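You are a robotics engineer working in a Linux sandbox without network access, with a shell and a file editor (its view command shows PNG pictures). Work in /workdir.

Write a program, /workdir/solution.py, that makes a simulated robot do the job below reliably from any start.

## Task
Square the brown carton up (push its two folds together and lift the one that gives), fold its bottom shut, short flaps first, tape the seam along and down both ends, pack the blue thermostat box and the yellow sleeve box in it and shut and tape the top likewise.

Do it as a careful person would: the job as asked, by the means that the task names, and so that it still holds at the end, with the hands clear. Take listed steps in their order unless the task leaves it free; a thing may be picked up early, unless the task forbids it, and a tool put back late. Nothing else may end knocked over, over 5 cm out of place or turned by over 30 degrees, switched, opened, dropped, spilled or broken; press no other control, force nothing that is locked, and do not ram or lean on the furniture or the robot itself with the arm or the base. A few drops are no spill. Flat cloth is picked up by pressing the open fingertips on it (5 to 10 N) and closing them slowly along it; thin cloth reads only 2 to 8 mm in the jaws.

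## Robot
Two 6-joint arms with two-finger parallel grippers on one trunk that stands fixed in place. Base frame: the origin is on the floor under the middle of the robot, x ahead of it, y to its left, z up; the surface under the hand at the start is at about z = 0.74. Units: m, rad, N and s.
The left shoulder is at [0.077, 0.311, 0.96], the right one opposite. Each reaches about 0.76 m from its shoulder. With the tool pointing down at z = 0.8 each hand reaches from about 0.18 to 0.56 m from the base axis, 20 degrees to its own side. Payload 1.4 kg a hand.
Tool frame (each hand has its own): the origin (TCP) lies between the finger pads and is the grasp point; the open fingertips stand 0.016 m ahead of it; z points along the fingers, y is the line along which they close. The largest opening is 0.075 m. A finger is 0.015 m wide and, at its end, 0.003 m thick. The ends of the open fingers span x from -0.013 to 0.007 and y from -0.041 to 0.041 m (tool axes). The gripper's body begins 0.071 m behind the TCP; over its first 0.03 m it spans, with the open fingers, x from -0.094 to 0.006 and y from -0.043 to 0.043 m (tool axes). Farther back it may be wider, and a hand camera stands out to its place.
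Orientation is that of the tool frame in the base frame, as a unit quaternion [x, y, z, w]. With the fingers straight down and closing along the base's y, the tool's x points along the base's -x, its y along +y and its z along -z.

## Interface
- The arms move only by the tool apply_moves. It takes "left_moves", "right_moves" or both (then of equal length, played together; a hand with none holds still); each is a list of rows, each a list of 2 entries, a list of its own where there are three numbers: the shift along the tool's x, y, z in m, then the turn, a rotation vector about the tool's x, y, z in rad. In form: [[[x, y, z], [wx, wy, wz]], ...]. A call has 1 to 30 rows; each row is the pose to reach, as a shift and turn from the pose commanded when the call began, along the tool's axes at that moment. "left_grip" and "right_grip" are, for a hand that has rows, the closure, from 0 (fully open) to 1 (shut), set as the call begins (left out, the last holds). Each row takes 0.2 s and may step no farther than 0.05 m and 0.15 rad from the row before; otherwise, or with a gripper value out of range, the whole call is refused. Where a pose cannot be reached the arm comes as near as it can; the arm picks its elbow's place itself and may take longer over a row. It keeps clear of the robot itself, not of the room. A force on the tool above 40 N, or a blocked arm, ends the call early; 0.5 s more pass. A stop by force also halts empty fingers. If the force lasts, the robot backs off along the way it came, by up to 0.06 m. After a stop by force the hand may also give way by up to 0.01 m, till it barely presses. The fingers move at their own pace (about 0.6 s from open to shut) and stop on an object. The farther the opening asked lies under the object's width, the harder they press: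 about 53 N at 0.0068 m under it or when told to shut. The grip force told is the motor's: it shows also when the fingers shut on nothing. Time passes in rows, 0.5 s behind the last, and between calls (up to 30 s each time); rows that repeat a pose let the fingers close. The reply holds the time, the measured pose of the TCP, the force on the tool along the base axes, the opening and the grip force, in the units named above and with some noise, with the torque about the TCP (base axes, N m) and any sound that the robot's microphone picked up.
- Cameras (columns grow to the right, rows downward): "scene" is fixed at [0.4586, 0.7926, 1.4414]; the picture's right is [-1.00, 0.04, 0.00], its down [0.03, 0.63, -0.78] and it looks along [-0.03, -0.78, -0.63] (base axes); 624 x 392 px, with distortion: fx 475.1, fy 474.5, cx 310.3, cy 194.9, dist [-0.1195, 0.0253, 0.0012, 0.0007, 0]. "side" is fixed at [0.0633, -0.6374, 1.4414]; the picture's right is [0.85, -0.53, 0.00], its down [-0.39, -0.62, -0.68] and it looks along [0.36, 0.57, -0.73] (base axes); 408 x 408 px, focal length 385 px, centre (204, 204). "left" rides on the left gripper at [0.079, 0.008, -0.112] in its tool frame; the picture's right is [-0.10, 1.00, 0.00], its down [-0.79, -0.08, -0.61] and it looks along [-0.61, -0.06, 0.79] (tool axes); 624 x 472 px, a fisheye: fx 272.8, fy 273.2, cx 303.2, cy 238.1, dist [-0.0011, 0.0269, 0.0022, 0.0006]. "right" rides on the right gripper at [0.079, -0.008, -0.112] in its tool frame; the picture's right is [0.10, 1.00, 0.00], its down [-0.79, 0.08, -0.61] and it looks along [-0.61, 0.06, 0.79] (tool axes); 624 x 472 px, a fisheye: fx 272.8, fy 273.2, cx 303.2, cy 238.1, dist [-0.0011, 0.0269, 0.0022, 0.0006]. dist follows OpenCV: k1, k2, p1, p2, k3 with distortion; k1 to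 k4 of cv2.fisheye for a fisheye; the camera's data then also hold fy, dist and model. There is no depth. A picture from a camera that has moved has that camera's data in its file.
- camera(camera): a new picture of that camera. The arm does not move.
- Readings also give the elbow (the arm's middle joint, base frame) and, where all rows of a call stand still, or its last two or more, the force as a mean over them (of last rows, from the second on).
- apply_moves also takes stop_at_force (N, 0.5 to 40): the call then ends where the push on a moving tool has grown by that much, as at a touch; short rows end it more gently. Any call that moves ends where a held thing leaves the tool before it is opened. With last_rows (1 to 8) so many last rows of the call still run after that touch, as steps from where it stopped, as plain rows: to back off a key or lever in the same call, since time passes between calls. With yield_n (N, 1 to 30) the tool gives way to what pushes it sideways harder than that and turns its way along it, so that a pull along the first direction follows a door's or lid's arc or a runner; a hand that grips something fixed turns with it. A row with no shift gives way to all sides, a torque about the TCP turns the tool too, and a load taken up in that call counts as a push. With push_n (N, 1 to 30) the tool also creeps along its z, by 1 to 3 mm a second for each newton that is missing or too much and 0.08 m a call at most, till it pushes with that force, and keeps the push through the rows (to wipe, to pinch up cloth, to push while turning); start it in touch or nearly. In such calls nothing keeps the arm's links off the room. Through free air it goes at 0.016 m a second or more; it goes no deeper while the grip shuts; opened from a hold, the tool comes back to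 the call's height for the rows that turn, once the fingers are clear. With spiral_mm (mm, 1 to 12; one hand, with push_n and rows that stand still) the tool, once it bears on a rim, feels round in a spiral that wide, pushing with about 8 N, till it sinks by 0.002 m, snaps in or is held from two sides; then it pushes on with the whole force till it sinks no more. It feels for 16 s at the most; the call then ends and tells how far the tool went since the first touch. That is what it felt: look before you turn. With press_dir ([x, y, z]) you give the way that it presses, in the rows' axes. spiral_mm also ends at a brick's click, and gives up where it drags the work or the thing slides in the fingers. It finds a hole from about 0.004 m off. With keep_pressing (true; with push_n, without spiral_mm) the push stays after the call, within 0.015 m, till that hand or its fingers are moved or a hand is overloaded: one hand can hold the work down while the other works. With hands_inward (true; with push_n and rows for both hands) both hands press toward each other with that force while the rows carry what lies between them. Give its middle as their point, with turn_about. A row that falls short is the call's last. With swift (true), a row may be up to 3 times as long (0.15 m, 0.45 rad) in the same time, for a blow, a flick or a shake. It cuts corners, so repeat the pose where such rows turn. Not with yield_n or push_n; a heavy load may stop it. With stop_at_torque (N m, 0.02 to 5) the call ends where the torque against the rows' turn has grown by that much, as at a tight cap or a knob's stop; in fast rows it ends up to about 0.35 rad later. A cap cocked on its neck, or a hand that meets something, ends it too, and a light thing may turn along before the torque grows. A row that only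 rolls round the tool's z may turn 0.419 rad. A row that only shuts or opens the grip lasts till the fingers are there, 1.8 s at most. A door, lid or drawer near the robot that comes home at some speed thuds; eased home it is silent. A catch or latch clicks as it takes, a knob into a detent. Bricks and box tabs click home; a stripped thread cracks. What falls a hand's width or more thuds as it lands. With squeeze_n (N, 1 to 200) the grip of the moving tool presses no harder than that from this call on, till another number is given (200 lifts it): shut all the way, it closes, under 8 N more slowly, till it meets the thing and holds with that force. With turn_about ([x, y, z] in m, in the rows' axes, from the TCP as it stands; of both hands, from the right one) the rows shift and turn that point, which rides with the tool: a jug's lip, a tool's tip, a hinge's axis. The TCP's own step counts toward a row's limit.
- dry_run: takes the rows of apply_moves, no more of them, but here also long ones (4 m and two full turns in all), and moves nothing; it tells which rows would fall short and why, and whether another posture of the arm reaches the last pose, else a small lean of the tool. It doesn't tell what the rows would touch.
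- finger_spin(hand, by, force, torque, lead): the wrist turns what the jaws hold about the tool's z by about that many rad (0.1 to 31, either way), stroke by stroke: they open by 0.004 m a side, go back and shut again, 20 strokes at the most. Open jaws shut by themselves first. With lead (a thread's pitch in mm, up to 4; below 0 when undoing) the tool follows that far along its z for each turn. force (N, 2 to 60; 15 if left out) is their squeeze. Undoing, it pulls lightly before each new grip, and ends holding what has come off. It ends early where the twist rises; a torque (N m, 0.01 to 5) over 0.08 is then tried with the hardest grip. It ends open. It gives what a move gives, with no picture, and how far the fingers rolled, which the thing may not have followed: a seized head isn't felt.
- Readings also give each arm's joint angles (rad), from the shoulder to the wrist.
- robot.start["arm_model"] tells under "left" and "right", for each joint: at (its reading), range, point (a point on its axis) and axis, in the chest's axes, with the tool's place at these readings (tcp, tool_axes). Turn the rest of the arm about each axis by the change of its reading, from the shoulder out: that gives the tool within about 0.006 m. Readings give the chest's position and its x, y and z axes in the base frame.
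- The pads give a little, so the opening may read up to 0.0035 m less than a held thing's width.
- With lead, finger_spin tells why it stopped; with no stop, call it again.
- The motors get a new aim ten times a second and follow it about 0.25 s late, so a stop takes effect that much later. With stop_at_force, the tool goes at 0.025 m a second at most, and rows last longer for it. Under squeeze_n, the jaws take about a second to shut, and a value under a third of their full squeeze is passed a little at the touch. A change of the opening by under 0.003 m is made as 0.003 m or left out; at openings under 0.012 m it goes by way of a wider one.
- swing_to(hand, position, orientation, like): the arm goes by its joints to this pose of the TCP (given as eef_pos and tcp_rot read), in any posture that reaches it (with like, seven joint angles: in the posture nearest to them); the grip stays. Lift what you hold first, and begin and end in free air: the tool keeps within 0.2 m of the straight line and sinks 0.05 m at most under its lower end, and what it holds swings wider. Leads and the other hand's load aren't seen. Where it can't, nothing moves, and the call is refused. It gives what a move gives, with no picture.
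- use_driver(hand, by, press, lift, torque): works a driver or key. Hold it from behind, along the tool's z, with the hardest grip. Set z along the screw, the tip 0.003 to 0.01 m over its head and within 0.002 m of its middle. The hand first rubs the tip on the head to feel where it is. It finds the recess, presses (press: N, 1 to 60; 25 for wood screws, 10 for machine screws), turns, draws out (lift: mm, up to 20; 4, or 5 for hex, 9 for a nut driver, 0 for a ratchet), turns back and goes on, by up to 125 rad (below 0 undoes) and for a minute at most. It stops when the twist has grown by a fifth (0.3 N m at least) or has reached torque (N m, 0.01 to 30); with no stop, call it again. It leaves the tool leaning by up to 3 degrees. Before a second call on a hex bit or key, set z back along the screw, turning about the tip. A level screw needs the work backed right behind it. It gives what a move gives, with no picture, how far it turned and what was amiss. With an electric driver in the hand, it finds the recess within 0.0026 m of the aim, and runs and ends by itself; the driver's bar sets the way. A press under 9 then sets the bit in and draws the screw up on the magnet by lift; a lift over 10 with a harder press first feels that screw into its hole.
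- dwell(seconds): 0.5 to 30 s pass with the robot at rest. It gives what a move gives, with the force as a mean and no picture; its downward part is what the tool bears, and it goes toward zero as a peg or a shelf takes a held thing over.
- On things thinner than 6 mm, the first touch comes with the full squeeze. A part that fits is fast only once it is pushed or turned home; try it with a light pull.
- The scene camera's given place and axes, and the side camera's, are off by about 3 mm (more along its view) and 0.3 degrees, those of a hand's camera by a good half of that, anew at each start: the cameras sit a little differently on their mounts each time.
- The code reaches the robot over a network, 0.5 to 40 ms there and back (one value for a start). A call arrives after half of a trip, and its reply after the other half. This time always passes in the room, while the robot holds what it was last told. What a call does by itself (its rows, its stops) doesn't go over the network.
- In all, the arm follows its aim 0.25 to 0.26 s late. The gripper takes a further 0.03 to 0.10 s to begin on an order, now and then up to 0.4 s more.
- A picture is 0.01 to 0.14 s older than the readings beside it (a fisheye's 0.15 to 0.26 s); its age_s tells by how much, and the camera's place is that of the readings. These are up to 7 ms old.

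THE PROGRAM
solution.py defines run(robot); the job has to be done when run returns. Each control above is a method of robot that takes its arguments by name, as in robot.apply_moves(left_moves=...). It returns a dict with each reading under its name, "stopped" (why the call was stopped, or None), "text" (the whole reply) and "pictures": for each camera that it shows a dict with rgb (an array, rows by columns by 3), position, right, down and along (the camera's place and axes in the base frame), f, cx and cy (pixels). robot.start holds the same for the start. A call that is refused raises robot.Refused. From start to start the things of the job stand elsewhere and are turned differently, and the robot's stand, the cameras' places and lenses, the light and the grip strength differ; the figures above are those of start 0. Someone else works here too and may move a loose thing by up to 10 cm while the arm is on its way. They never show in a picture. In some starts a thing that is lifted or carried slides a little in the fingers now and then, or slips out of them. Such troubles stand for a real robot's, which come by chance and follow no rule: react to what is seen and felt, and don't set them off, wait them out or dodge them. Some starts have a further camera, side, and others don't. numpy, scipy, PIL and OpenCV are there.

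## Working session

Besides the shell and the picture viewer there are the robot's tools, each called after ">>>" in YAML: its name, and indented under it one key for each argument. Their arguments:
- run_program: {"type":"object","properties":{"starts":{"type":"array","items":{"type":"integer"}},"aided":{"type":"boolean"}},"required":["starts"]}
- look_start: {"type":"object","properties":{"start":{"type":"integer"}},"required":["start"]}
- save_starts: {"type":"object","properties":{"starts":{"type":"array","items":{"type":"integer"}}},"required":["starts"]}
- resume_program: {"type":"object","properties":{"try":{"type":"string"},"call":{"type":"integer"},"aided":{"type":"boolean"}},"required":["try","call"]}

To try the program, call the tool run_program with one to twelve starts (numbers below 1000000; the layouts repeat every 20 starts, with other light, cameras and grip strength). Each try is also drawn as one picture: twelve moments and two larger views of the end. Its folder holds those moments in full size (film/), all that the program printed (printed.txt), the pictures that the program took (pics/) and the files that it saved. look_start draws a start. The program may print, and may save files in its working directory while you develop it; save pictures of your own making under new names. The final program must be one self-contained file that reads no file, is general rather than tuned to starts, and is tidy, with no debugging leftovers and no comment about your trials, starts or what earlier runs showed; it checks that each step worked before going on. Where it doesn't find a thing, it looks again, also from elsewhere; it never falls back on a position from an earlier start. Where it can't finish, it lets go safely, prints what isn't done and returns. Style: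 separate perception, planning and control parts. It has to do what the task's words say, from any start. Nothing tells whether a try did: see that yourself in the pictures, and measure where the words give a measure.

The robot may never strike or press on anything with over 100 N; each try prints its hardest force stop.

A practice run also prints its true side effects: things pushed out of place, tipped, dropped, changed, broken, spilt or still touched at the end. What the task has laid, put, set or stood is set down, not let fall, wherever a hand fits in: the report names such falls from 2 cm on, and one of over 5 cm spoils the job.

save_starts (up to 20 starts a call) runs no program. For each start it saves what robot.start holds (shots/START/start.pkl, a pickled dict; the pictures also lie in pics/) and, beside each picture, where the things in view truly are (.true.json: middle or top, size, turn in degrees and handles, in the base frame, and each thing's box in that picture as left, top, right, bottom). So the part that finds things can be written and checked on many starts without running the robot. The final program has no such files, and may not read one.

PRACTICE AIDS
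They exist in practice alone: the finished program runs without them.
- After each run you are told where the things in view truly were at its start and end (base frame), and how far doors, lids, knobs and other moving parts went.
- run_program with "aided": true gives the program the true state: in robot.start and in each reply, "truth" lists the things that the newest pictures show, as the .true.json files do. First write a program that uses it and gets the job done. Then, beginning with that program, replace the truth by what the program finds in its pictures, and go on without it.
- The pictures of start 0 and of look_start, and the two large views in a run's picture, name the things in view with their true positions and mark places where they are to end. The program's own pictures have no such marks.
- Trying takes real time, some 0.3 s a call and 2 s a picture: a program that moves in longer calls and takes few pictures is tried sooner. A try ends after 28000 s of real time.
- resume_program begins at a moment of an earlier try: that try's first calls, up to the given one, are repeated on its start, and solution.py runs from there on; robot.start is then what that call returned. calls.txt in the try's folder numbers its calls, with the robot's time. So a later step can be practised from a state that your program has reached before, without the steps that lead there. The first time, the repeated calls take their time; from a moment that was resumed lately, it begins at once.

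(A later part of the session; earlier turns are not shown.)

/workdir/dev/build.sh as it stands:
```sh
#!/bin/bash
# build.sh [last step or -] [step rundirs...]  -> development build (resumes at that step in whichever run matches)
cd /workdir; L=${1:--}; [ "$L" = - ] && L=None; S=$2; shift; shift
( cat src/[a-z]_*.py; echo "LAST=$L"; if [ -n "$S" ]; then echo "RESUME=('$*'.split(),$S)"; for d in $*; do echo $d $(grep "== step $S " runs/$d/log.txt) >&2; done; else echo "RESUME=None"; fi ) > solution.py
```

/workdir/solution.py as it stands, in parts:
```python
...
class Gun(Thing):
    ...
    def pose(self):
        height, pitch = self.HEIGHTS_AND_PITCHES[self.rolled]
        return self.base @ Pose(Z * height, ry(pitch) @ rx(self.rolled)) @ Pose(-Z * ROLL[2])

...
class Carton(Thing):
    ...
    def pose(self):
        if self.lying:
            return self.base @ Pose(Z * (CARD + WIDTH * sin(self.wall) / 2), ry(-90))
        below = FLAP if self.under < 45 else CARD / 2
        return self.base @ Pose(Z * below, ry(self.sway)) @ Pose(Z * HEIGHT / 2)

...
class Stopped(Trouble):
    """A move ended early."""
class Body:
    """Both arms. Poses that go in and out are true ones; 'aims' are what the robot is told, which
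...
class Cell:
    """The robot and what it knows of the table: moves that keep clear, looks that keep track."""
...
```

```bash
cd /workdir && python3 - <<'E'
import glob,re
for f in sorted(glob.glob('runs/*/log.txt'),key=lambda f:int(re.match(r'runs/(\d+)',f)[1])):
    L=open(f).read().split('\n'); step=''
    if any('INJECT' in l for l in L): continue
    for i,l in enumerate(L):
        if l.startswith('== step'): step=l.split()[3]
        if '!!' in l and ('the held' in l or 'slipped out' in l or 'has slid' in l):
            mv=[x for x in L[max(0,i-40):i] if x.startswith(' [')]
            print(f[5:-8],step,l[:90]); 
            for x in mv[-3:]: print('      ',x[:120])
E
```

```text
044_start7 clear_the_table !! Stopped('a move stopped: stopped in row 4 (right hand): the held thing left the tool; t
        [59] t=100 r [ 0.628 -0.067  0.77 ] e[-2.  1.  3.] 0.2d F[1. 0. 1.] w0.075
        [60] t=103 r [ 0.628 -0.068  0.769] e[-2.  0.  2.] 0.1d F[6. 3. 4.] w0.059
        [61] t=104 r [ 0.633 -0.065  0.813] e[ -3.   1. -35.] 0.9d F[-6. -3.  0.] w0.043
065_start0 clear_the_table !! Stopped('a move stopped: stopped in row 8 (left hand): the held thing left the tool; th
        [61] t=110 l [0.462 0.096 0.772] e[0. 0. 1.] 0.3d F[2. 0. 0.] w0.053
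        [62] t=111 l [0.462 0.098 0.837] e[ 1.  1. -5.] 0.2d F[ 1. -0. -5.] w0.053
        [63] t=115 l [0.496 0.196 0.834] e[-3. -9.  2.] 6.2d F[-10.   3.  -0.] w0.022
065_start7 clear_the_table !! Stopped('a move stopped: stopped in row 5 (right hand): the held thing left the tool; t
        [55] t=96 r [ 0.628 -0.066  0.772] e[-1.  1.  1.] 0.2d F[ 4.  2. -0.] w0.075
        [56] t=99 r [ 0.628 -0.067  0.77 ] e[-2.  0.  0.] 0.3d F[-7. -4. -0.] w0.059
        [57] t=100 r [ 0.631 -0.067  0.816] e[ -4.  -1. -30.] 0.8d F[3. 2. 1.] w0.042
066_start7 pack !! retry a move stopped: stopped in row 8 (left hand): the held thing left the tool; the c
        [301] t=533 l [0.494 0.204 0.769] e[-0. -0. -1.] 0.4d F[ 8. -1.  2.] w0.053
        [302] t=534 l [0.493 0.205 0.803] e[-0.  0. -4.] 0.3d F[ 1. -1. -3.] w0.053
        [303] t=538 l [0.461 0.162 0.977] e[ 91. 172.  -5.] 54.1d F[-1.  1. -1.] w0.033
066_start12 pack !! retry a move stopped: stopped in row 21 (left hand): the held thing left the tool; the 
        [315] t=552 l [ 0.363 -0.009  0.936] e[ 1. -1.  1.] 0.2d F[-5.  5. -3.] w0.053
        [316] t=552 r [ 0.408 -0.18   1.006] e[ 0. -0.  0.] 0.1d F[-3. -1. -2.] w0.000
        [317] t=559 l [0.498 0.207 0.816] e[ 3. -0.  5.] 0.3d F[ 1.  0. -1.] w0.036
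070_start3 fold_flaps !! retry the near flap has jammed or slipped out of the fingers
        [147] t=242 l [0.221 0.061 0.969] e[-2.  1. -1.] 0.6d F[-1.  2.  1.] w0.075
        [148] t=244 l [0.223 0.061 0.97 ] e[-1.  1. -0.] 0.2d F[-2. -1.  2.] w0.003
        [149] t=247 l [0.271 0.064 0.974] e[16. -5. 15.] 14.6d F[-9.  7. 11.] w0.009
074_start2 square_up !! retry a move stopped: stopped in row 5 (right hand): the held thing left the tool; the 
        [124] t=203 l [0.487 0.041 0.746] e[2. 2. 6.] 1.4d F[6. 6. 5.] w0.000 r [ 0.439 -0.145  0.898] e[2. 4. 7.] 2.3d F[-4. -
        [126] t=204 l [0.512 0.121 0.772] e[-1. -0.  0.] 0.4d F[-8.  0.  2.] w0.000
        [127] t=206 r [ 0.448 -0.115  0.891] e[ -7. -27.  31.] 11.4d F[-0. -0.  2.] w0.030
075_start8 tape_seam !! retry a move stopped: stopped in row 6 (right hand): the held thing left the tool; the 
        [234] t=384 r [ 0.552 -0.355  1.049] e[ -6.   0. -10.] 2.8d F[ 8. -3. -0.] w0.022
        [235] t=387 r [ 0.496 -0.223  1.151] e[ -6.  -3. -18.] 5.6d F[ 4.  0. -1.] w0.022
        [237] t=390 r [ 0.494 -0.207  1.102] e[-1. -0. -1.] 0.9d F[ 1. -1.  1.] w0.000
075_start8 tape_seam !! retry a move stopped: stopped in row 1 (right hand): the held thing left the tool; the 
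        [235] t=387 r [ 0.496 -0.223  1.151] e[ -6.  -3. -18.] 5.6d F[ 4.  0. -1.] w0.022
        [237] t=390 r [ 0.494 -0.207  1.102] e[-1. -0. -1.] 0.9d F[ 1. -1.  1.] w0.000
        [238] t=391 l [ 0.324 -0.106  0.949] e[-1. -0. 11.] 2.6d F[0. 0. 2.] w0.000
078_start4 pack !! retry a move stopped: stopped in row 5 (left hand): the held thing left the tool; the c
        [314] t=534 l [0.494 0.207 0.773] e[0. 2. 4.] 0.6d F[0. 0. 1.] w0.074
        [315] t=537 l [0.494 0.206 0.772] e[0. 1. 3.] 0.6d F[ 8. -1.  2.] w0.053
        [316] t=540 l [0.494 0.205 0.808] e[1. 0. 2.] 0.4d F[-2.  1.  1.] w0.017
078_start4 fold_flaps !! retry the near flap has jammed or slipped out of the fingers
        [370] t=621 l [0.289 0.066 0.886] e[2. 0. 1.] 1.5d F[-5.  4.  3.] w0.003
        [371] t=624 r [ 0.384 -0.026  0.962] e[ 0. -0. -2.] 0.6d F[ 1.  1. -2.] w0.000
        [372] t=628 l [0.31  0.072 0.859] e[ 4. -0.  9.] 9.1d F[-5.  5. 19.] w0.003
078_start9 fold_flaps !! retry the near flap has jammed or slipped out of the fingers
        [372] t=644 l [0.288 0.065 0.886] e[-2.  1.  1.] 1.4d F[-4.  2.  4.] w0.003
        [373] t=647 r [ 0.389 -0.027  0.965] e[ 1. -1. -1.] 0.6d F[-1.  0. -3.] w0.000
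        [374] t=650 l [0.31  0.073 0.861] e[ 2.  1. 12.] 9.2d F[-4.  6. 18.] w0.003
079_start4 pack !! retry a move stopped: stopped in row 5 (left hand): the held thing left the tool; the c
        [287] t=508 l [0.33  0.204 0.77 ] e[-1.  1.  1.] 0.4d F[ 0. -1.  0.] w0.052
        [288] t=509 l [0.33  0.204 0.804] e[ 0.  1. -1.] 0.4d F[ 0.  0. -4.] w0.052
        [289] t=513 l [0.327 0.299 0.906] e[-33. 309. -79.] 63.2d F[ 1. -0. -0.] w0.022
079_start0 pack !! retry a move stopped: stopped in row 5 (left hand): the held thing left the tool; the c
        [278] t=512 l [0.333 0.205 0.771] e[ 0. -0.  2.] 0.1d F[-1. -1.  2.] w0.075
        [279] t=516 l [0.333 0.205 0.77 ] e[ 1. -0.  1.] 0.1d F[-2. -0.  3.] w0.052
        [280] t=518 l [0.331 0.205 0.804] e[-1.  0. -1.] 0.1d F[0. 1. 1.] w0.035
081_start12 tape_seam !! retry a move stopped: stopped in row 26 (right hand): the held thing left the tool; the
        [404] t=742 r [0.326 0.005 1.096] e[ -3.  -1. -17.] 3.5d F[-0.  1. -8.] w0.022
        [405] t=744 l [0.41  0.01  0.892] e[-2. -3. -2.] 0.7d F[-0.  1. -3.] w0.000
        [406] t=754 r [ 0.318 -0.741  1.186] e[-28.  29. 100.] 19.7d F[-0.  0.  2.] w0.000
092_start1130 tape_seam !! retry a move stopped: stopped in row 30 (right hand): the held thing left the tool; the
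        [426] t=757 r [ 0.319 -0.003  1.09 ] e[ -5.  -2. -20.] 3.6d F[-2. -2. -9.] w0.022
        [427] t=758 l [0.405 0.009 0.894] e[-1. -4. -0.] 0.8d F[-1. -1. -2.] w0.000
        [428] t=767 r [ 0.41  -0.599  0.845] e[-1. -0.  1.] 1.0d F[-1.  1.  2.] w0.000
092_start1138 tape_seam !! retry a move stopped: stopped in row 4 (right hand): the held thing left the tool; the 
        [207] t=342 r [ 0.273 -0.619  0.764] e[-1.  1.  0.] 0.3d F[ 1. -3.  0.] w0.022
        [208] t=344 r [ 0.275 -0.621  0.81 ] e[-10.  -1.  -8.] 3.8d F[-0. -0. -6.] w0.022
        [209] t=346 r [ 0.312 -0.61   0.843] e[-141. -157. -181.] 124.4d F[ 1. -1. -1.] w0.000
092_start1133 pack !! retry a move stopped: stopped in row 6 (left hand): the held thing left the tool; the c
        [401] t=693 l [0.488 0.206 0.767] e[-2.  0. -2.] 0.5d F[ 7. -2. -0.] w0.053
        [402] t=694 l [0.488 0.204 0.802] e[-2. -1. -4.] 0.6d F[ 1. -1. -5.] w0.053
        [403] t=697 l [0.495 0.126 0.938] e[135. 138. -44.] 44.2d F[ 1. -1.  0.] w0.024
094_start2037 clear_the_table !! retry a move stopped: stopped in row 5 (right hand): the held thing left the tool; the 
        [68] t=124 r [ 0.541 -0.097  0.77 ] e[-2.  2.  1.] 0.2d F[1. 0. 2.] w0.075
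        [69] t=126 r [ 0.541 -0.097  0.768] e[-1.  1. -1.] 0.2d F[-8. -3. -1.] w0.053
        [70] t=128 r [ 0.545 -0.096  0.804] e[ 0.  1. -3.] 0.3d F[-1. -0.  1.] w0.037
094_start2027 clear_the_table !! retry a move stopped: stopped in row 5 (right hand): the held thing left the tool; the 
        [57] t=102 r [ 0.629 -0.071  0.771] e[-1. -1.  2.] 0.5d F[-4. -3.  1.] w0.075
        [58] t=106 r [ 0.63  -0.07   0.771] e[-1. -0.  1.] 0.4d F[6. 7. 0.] w0.053
        [59] t=108 r [ 0.633 -0.069  0.806] e[-1.  0. -4.] 0.5d F[ 3.  2. -1.] w0.035
095_start2042 clear_the_table !! retry a move stopped: stopped in row 12 (right hand): the held thing left the tool; the
        [59] t=107 r [0.578 0.014 0.771] e[ 1. -0.  2.] 0.4d F[-7. -3.  0.] w0.053
        [60] t=109 r [0.579 0.016 0.805] e[-2. -1. -4.] 0.9d F[-3. -1. -3.] w0.053
        [61] t=112 r [0.499 0.001 0.806] e[77. -2. -1.] 27.3d F[-1. -1. -1.] w0.034
095_start2042 clear_the_table !! retry a move stopped: stopped in row 5 (left hand): the held thing left the tool; the c
        [73] t=134 l [ 0.525 -0.009  0.771] e[-0. -0.  2.] 0.6d F[-8.  6.  1.] w0.075
        [74] t=138 l [ 0.526 -0.01   0.77 ] e[ 0. -1.  1.] 0.6d F[-8.  6. -1.] w0.053
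        [75] t=140 l [ 0.528 -0.012  0.808] e[ 0. -2.  1.] 0.5d F[ 2. -2.  1.] w0.035
102_start3023 tape_seam !! retry a move stopped: stopped in row 6 (right hand): the held thing left the tool; the 
        [385] t=675 r [ 0.411 -0.695  0.764] e[ 1.  0. -0.] 0.3d F[ 1. -2.  1.] w0.075
        [386] t=678 r [ 0.411 -0.695  0.764] e[ 1.  0. -1.] 0.3d F[ 5. -9. -0.] w0.022
        [387] t=680 r [ 0.416 -0.69   0.814] e[-3.  0. -6.] 0.8d F[ 1. -0. -1.] w0.000
118_start4010 clear_the_table !! retry a move stopped: stopped in row 5 (left hand): the held thing left the tool; the c
        [59] t=102 l [0.446 0.044 0.772] e[0. 1. 2.] 0.2d F[-1.  1.  3.] w0.075
        [60] t=106 l [0.446 0.044 0.771] e[0. 0. 2.] 0.1d F[ 2. -2.  1.] w0.053
        [61] t=109 l [0.444 0.044 0.804] e[-1.  1. -2.] 0.3d F[-1.  1.  0.] w0.017
118_start4024 pack !! retry a move stopped: stopped in row 6 (left hand): the held thing left the tool; the c
        [300] t=522 l [0.493 0.206 0.77 ] e[-0.  0.  2.] 0.4d F[ 0. -0.  3.] w0.053
        [301] t=524 l [0.494 0.206 0.801] e[ 1. -1. -5.] 0.4d F[ 2.  0. -5.] w0.053
        [302] t=526 l [0.452 0.15  0.943] e[ 92. 163. -39.] 41.6d F[-8.  3. -4.] w0.037
118_start4024 pack !! retry the blue thermostat box has slid in the fingers
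        [323] t=551 l [0.455 0.154 0.767] e[-1. -0. -2.] 0.6d F[ 5. -3.  2.] w0.054
        [324] t=552 l [0.456 0.152 0.8  ] e[-0. -2. -7.] 0.8d F[ 2. -2. -6.] w0.054
        [325] t=556 l [ 0.362 -0.012  0.977] e[-0.  1. -6.] 0.6d F[ 6. -6. -0.] w0.054
118_start4024 pack !! retry the blue thermostat box has slid in the fingers
        [345] t=580 l [0.458 0.152 0.771] e[ 0. -1.  2.] 0.4d F[-4.  2.  1.] w0.053
        [346] t=581 l [0.458 0.152 0.804] e[ 0. -1. -2.] 0.5d F[ 1. -0. -5.] w0.053
        [347] t=587 l [ 0.358 -0.014  0.978] e[-3. -1. -4.] 0.9d F[ 1. -2. -4.] w0.053
118_start4024 pack !! retry the blue thermostat box has slid in the fingers
        [367] t=610 l [0.46  0.154 0.769] e[-1.  1.  1.] 0.2d F[ 2. -2.  1.] w0.054
        [368] t=612 l [0.462 0.152 0.802] e[ 1. -1. -4.] 0.4d F[ 0.  1. -5.] w0.054
        [369] t=617 l [ 0.36  -0.012  0.981] e[-2.  1. -2.] 0.6d F[-6.  5. -5.] w0.054
118_start4024 pack !! retry the blue thermostat box has slid in the fingers
        [389] t=640 l [0.465 0.154 0.77 ] e[ 1. -1.  1.] 0.5d F[-6.  4.  0.] w0.053
        [390] t=642 l [0.464 0.153 0.8  ] e[ 1. -1. -5.] 0.5d F[ 0. -0. -5.] w0.053
        [391] t=648 l [ 0.359 -0.01   0.981] e[-2.  3. -2.] 0.6d F[-2.  2. -4.] w0.053
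118_start4044 tape_seam !! retry a move stopped: stopped in row 4 (right hand): the held thing left the tool; the 
        [435] t=757 l [ 0.397 -0.028  0.895] e[-2.  1.  0.] 0.5d F[-3.  0. -0.] w0.000
        [436] t=766 r [ 0.388 -0.584  0.866] e[-7. -4. -7.] 3.4d F[-2.  4. -4.] w0.022
        [437] t=767 r [ 0.325 -0.63   0.81 ] e[2. 1. 3.] 1.2d F[-0.  1.  1.] w0.000
```

```bash
cd /workdir && awk '/== step 9/,/== step 10/' runs/118_start4011/log.txt | grep '^ \[' | cut -c1-100 | head -32
cat > dev/inject_gun.py <<'E'

# ---- fault injection (practice only): the gun is let fall once per seam, at a random row
_I = dict(cell=None, rng=None, due={})
_ci = Cell.__init__
def _init(s, robot):
    _ci(s, robot); _I['cell'] = s; _I['rng'] = np.random.default_rng(int(abs(sum(robot.start['pictures']['scene']['position'])) * 1e5))
Cell.__init__ = _init
_pl = Body._play
def _play(s, rows, closure, **options):
    c = _I['cell']
    for h in rows:
        if c.held[h] and c.held[h].name == 'tape gun' and s.opening[h] > 0.01 and closure is None and len(rows) == 1:
            seam = len(c.packed); k = _I['due'].setdefault(seam, int(_I['rng'].integers(3, 235)))
            _I['due'][seam] -= len(rows[h])
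            if 0 < k <= len(rows[h]):
                _pl(s, {h: rows[h][:k]}, None); log('!! INJECT gun', h, s.pose(h).p)
                for cl in (0.55, 1.0):
                    with suppress(Stopped): _pl(s, {h: [s.aims[h]] * 4}, cl)
                raise Stopped('injected slip')
    return _pl(s, rows, closure, **options)
Body._play = _play
E
cp dev/inject_gun.py src/x_exp.py && dev/build.sh - && python3 -m py_compile solution.py && echo ok
```

```text
 [190] t=318 r [ 0.446 -0.615  0.917] e[2. 1. 1.] 0.4d F[-2.  2. -0.] w0.030
 [194] t=321 r [ 0.36  -0.619  0.832] e[0. 0. 0.] 0.5d F[-1.  2.  0.] w0.075
 [197] t=325 r [ 0.375 -0.615  0.766] e[0. 1. 1.] 0.4d F[-2.  4.  2.] w0.075
 [198] t=327 r [ 0.375 -0.617  0.766] e[0. 0. 0.] 0.2d F[-3.  5.  2.] w0.022
 [199] t=331 r [ 0.409 -0.632  0.785] e[-7. -4. -4.] 2.9d F[-3.  4. -3.] w0.022
 [201] t=332 r [ 0.408 -0.633  0.776] e[-5. -3. -2.] 1.7d F[-0.  0. -2.] w0.022
 [202] t=333 r [ 0.407 -0.634  0.772] e[ 2. -2.  1.] 0.7d F[ 1. -2.  0.] w0.022
 [203] t=335 r [ 0.407 -0.633  0.771] e[ 1. -1.  1.] 0.3d F[-4.  4.  1.] w0.075
 [204] t=337 r [ 0.393 -0.642  0.834] e[-0. -0. -2.] 0.3d F[ 0.  0. -2.] w0.075
 [207] t=343 l [ 0.331 -0.094  1.014] e[-0. -1.  1.] 0.8d F[ 0. -0.  1.] w0.000
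 [211] t=348 l [ 0.32  -0.096  0.926] e[ -7. -19.  39.] 10.7d F[-1.  2. 25.] w0.000
 [215] t=355 r [ 0.4   -0.635  0.835] e[1. 1. 1.] 0.5d F[-4.  7.  0.] w0.075
 [216] t=356 r [ 0.401 -0.641  0.834] e[1. 0. 1.] 0.5d F[-2.  3.  0.] w0.075
 [219] t=360 r [ 0.405 -0.64   0.765] e[ 1. -1.  2.] 0.4d F[-3.  4.  1.] w0.075
 [220] t=363 r [ 0.406 -0.639  0.765] e[ 0. -1.  1.] 0.2d F[-1. -1.  2.] w0.022
 [221] t=364 r [ 0.405 -0.639  0.808] e[ -9.  -5. -12.] 3.6d F[ 0.  0. -8.] w0.022
 [222] t=372 r [ 0.527 -0.353  1.059] e[ -6.  -2. -11.] 3.0d F[ 6. -3. -0.] w0.022
 [223] t=375 r [ 0.494 -0.221  1.148] e[ -6.  -1. -19.] 5.9d F[ 5. -1. -1.] w0.022
 [225] t=377 r [ 0.484 -0.209  1.08 ] e[ -7.  -0. -20.] 5.5d F[ 6. -1. -0.] w0.022
 [227] t=380 r [ 0.465 -0.186  1.079] e[ 12. -19.  -5.] 8.4d F[ 1. -3. -5.] w0.022
 [229] t=383 r [ 0.465 -0.185  1.123] e[ 13. -19.  -7.] 8.4d F[-2. -6. -9.] w0.022
 [231] t=389 r [ 0.426 -0.135  1.132] e[ 1. -0.  3.] 0.6d F[ 0. -1. -0.] w0.022
 [233] t=394 l [0.39  0.002 0.928] e[ -2. -18.  37.] 11.2d F[-0.  1. 17.] w0.000
 [234] t=401 r [ 0.333 -0.016  1.133] e[ 4. -1.  9.] 2.2d F[-2. -4.  2.] w0.022
 [235] t=407 r [0.254 0.079 1.09 ] e[ 2. -6. -1.] 3.1d F[ 1. -1.  0.] w0.022
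 [237] t=412 r [0.24  0.098 1.031] e[-8. 21. -3.] 11.3d F[-4.  4. -2.] w0.022
 [239] t=416 r [0.274 0.058 1.064] e[-9. 20. -5.] 8.5d F[-3.  6. -6.] w0.022
 [241] t=419 r [ 0.323 -0.003  1.171] e[ -3.  -3. -19.] 4.0d F[ 1.  1. -8.] w0.022
 [242] t=421 l [0.412 0.015 0.97 ] e[ 0. -1.  2.] 0.6d F[-3. -0. -2.] w0.000
 [243] t=429 r [ 0.439 -0.614  0.845] e[-7. -7. -7.] 3.6d F[-7.  8. -5.] w0.022
 [244] t=430 r [ 0.404 -0.641  0.802] e[-8. -6. -9.] 3.8d F[ 0. -2. -2.] w0.022
 [246] t=432 r [ 0.405 -0.642  0.774] e[-6. -5. -5.] 2.8d F[ 0. -0. -2.] w0.022
ok
```

```bash
cd /workdir && grep -n "class Press" -A16 src/a_geom.py; sed -i 's/and closure is None and len(rows) == 1:/and closure is None and len(rows) == 1 and not any(np.any(f) for f, _ in s.loads[h]):/; s/integers(3, 235)/integers(12, 120)/' dev/inject_gun.py && cp dev/inject_gun.py src/x_exp.py && dev/build.sh - && python3 -m py_compile solution.py && echo ok
```

```text
134:class Press(Pose):
135-    """A pose in which the hand exerts a force at a point."""
136-
137-    def __init__(self, pose, force, point):
138-        super().__init__(pose.p, pose.R)
139-        self.loads = [(np.array(force, float), np.array(point, float))]
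140-
141-
142-def on_table(x, y, yaw, z=0.0):
143-    return Pose([x, y, TABLE + z], rz(yaw))
144-
145-
146-# An arm has six joints, counted without the fixed third reading.
147-
148-JOINT_LOW = np.array([-2.583, -1.535, 0.49, -1.535, 0.035, -2.059])
149-JOINT_HIGH = np.array([3.019, 2.059, 3.054, 1.535, 3.106, 2.059])
150-UPPER_ARM = np.array([0, 0, 0.264])
ok
```

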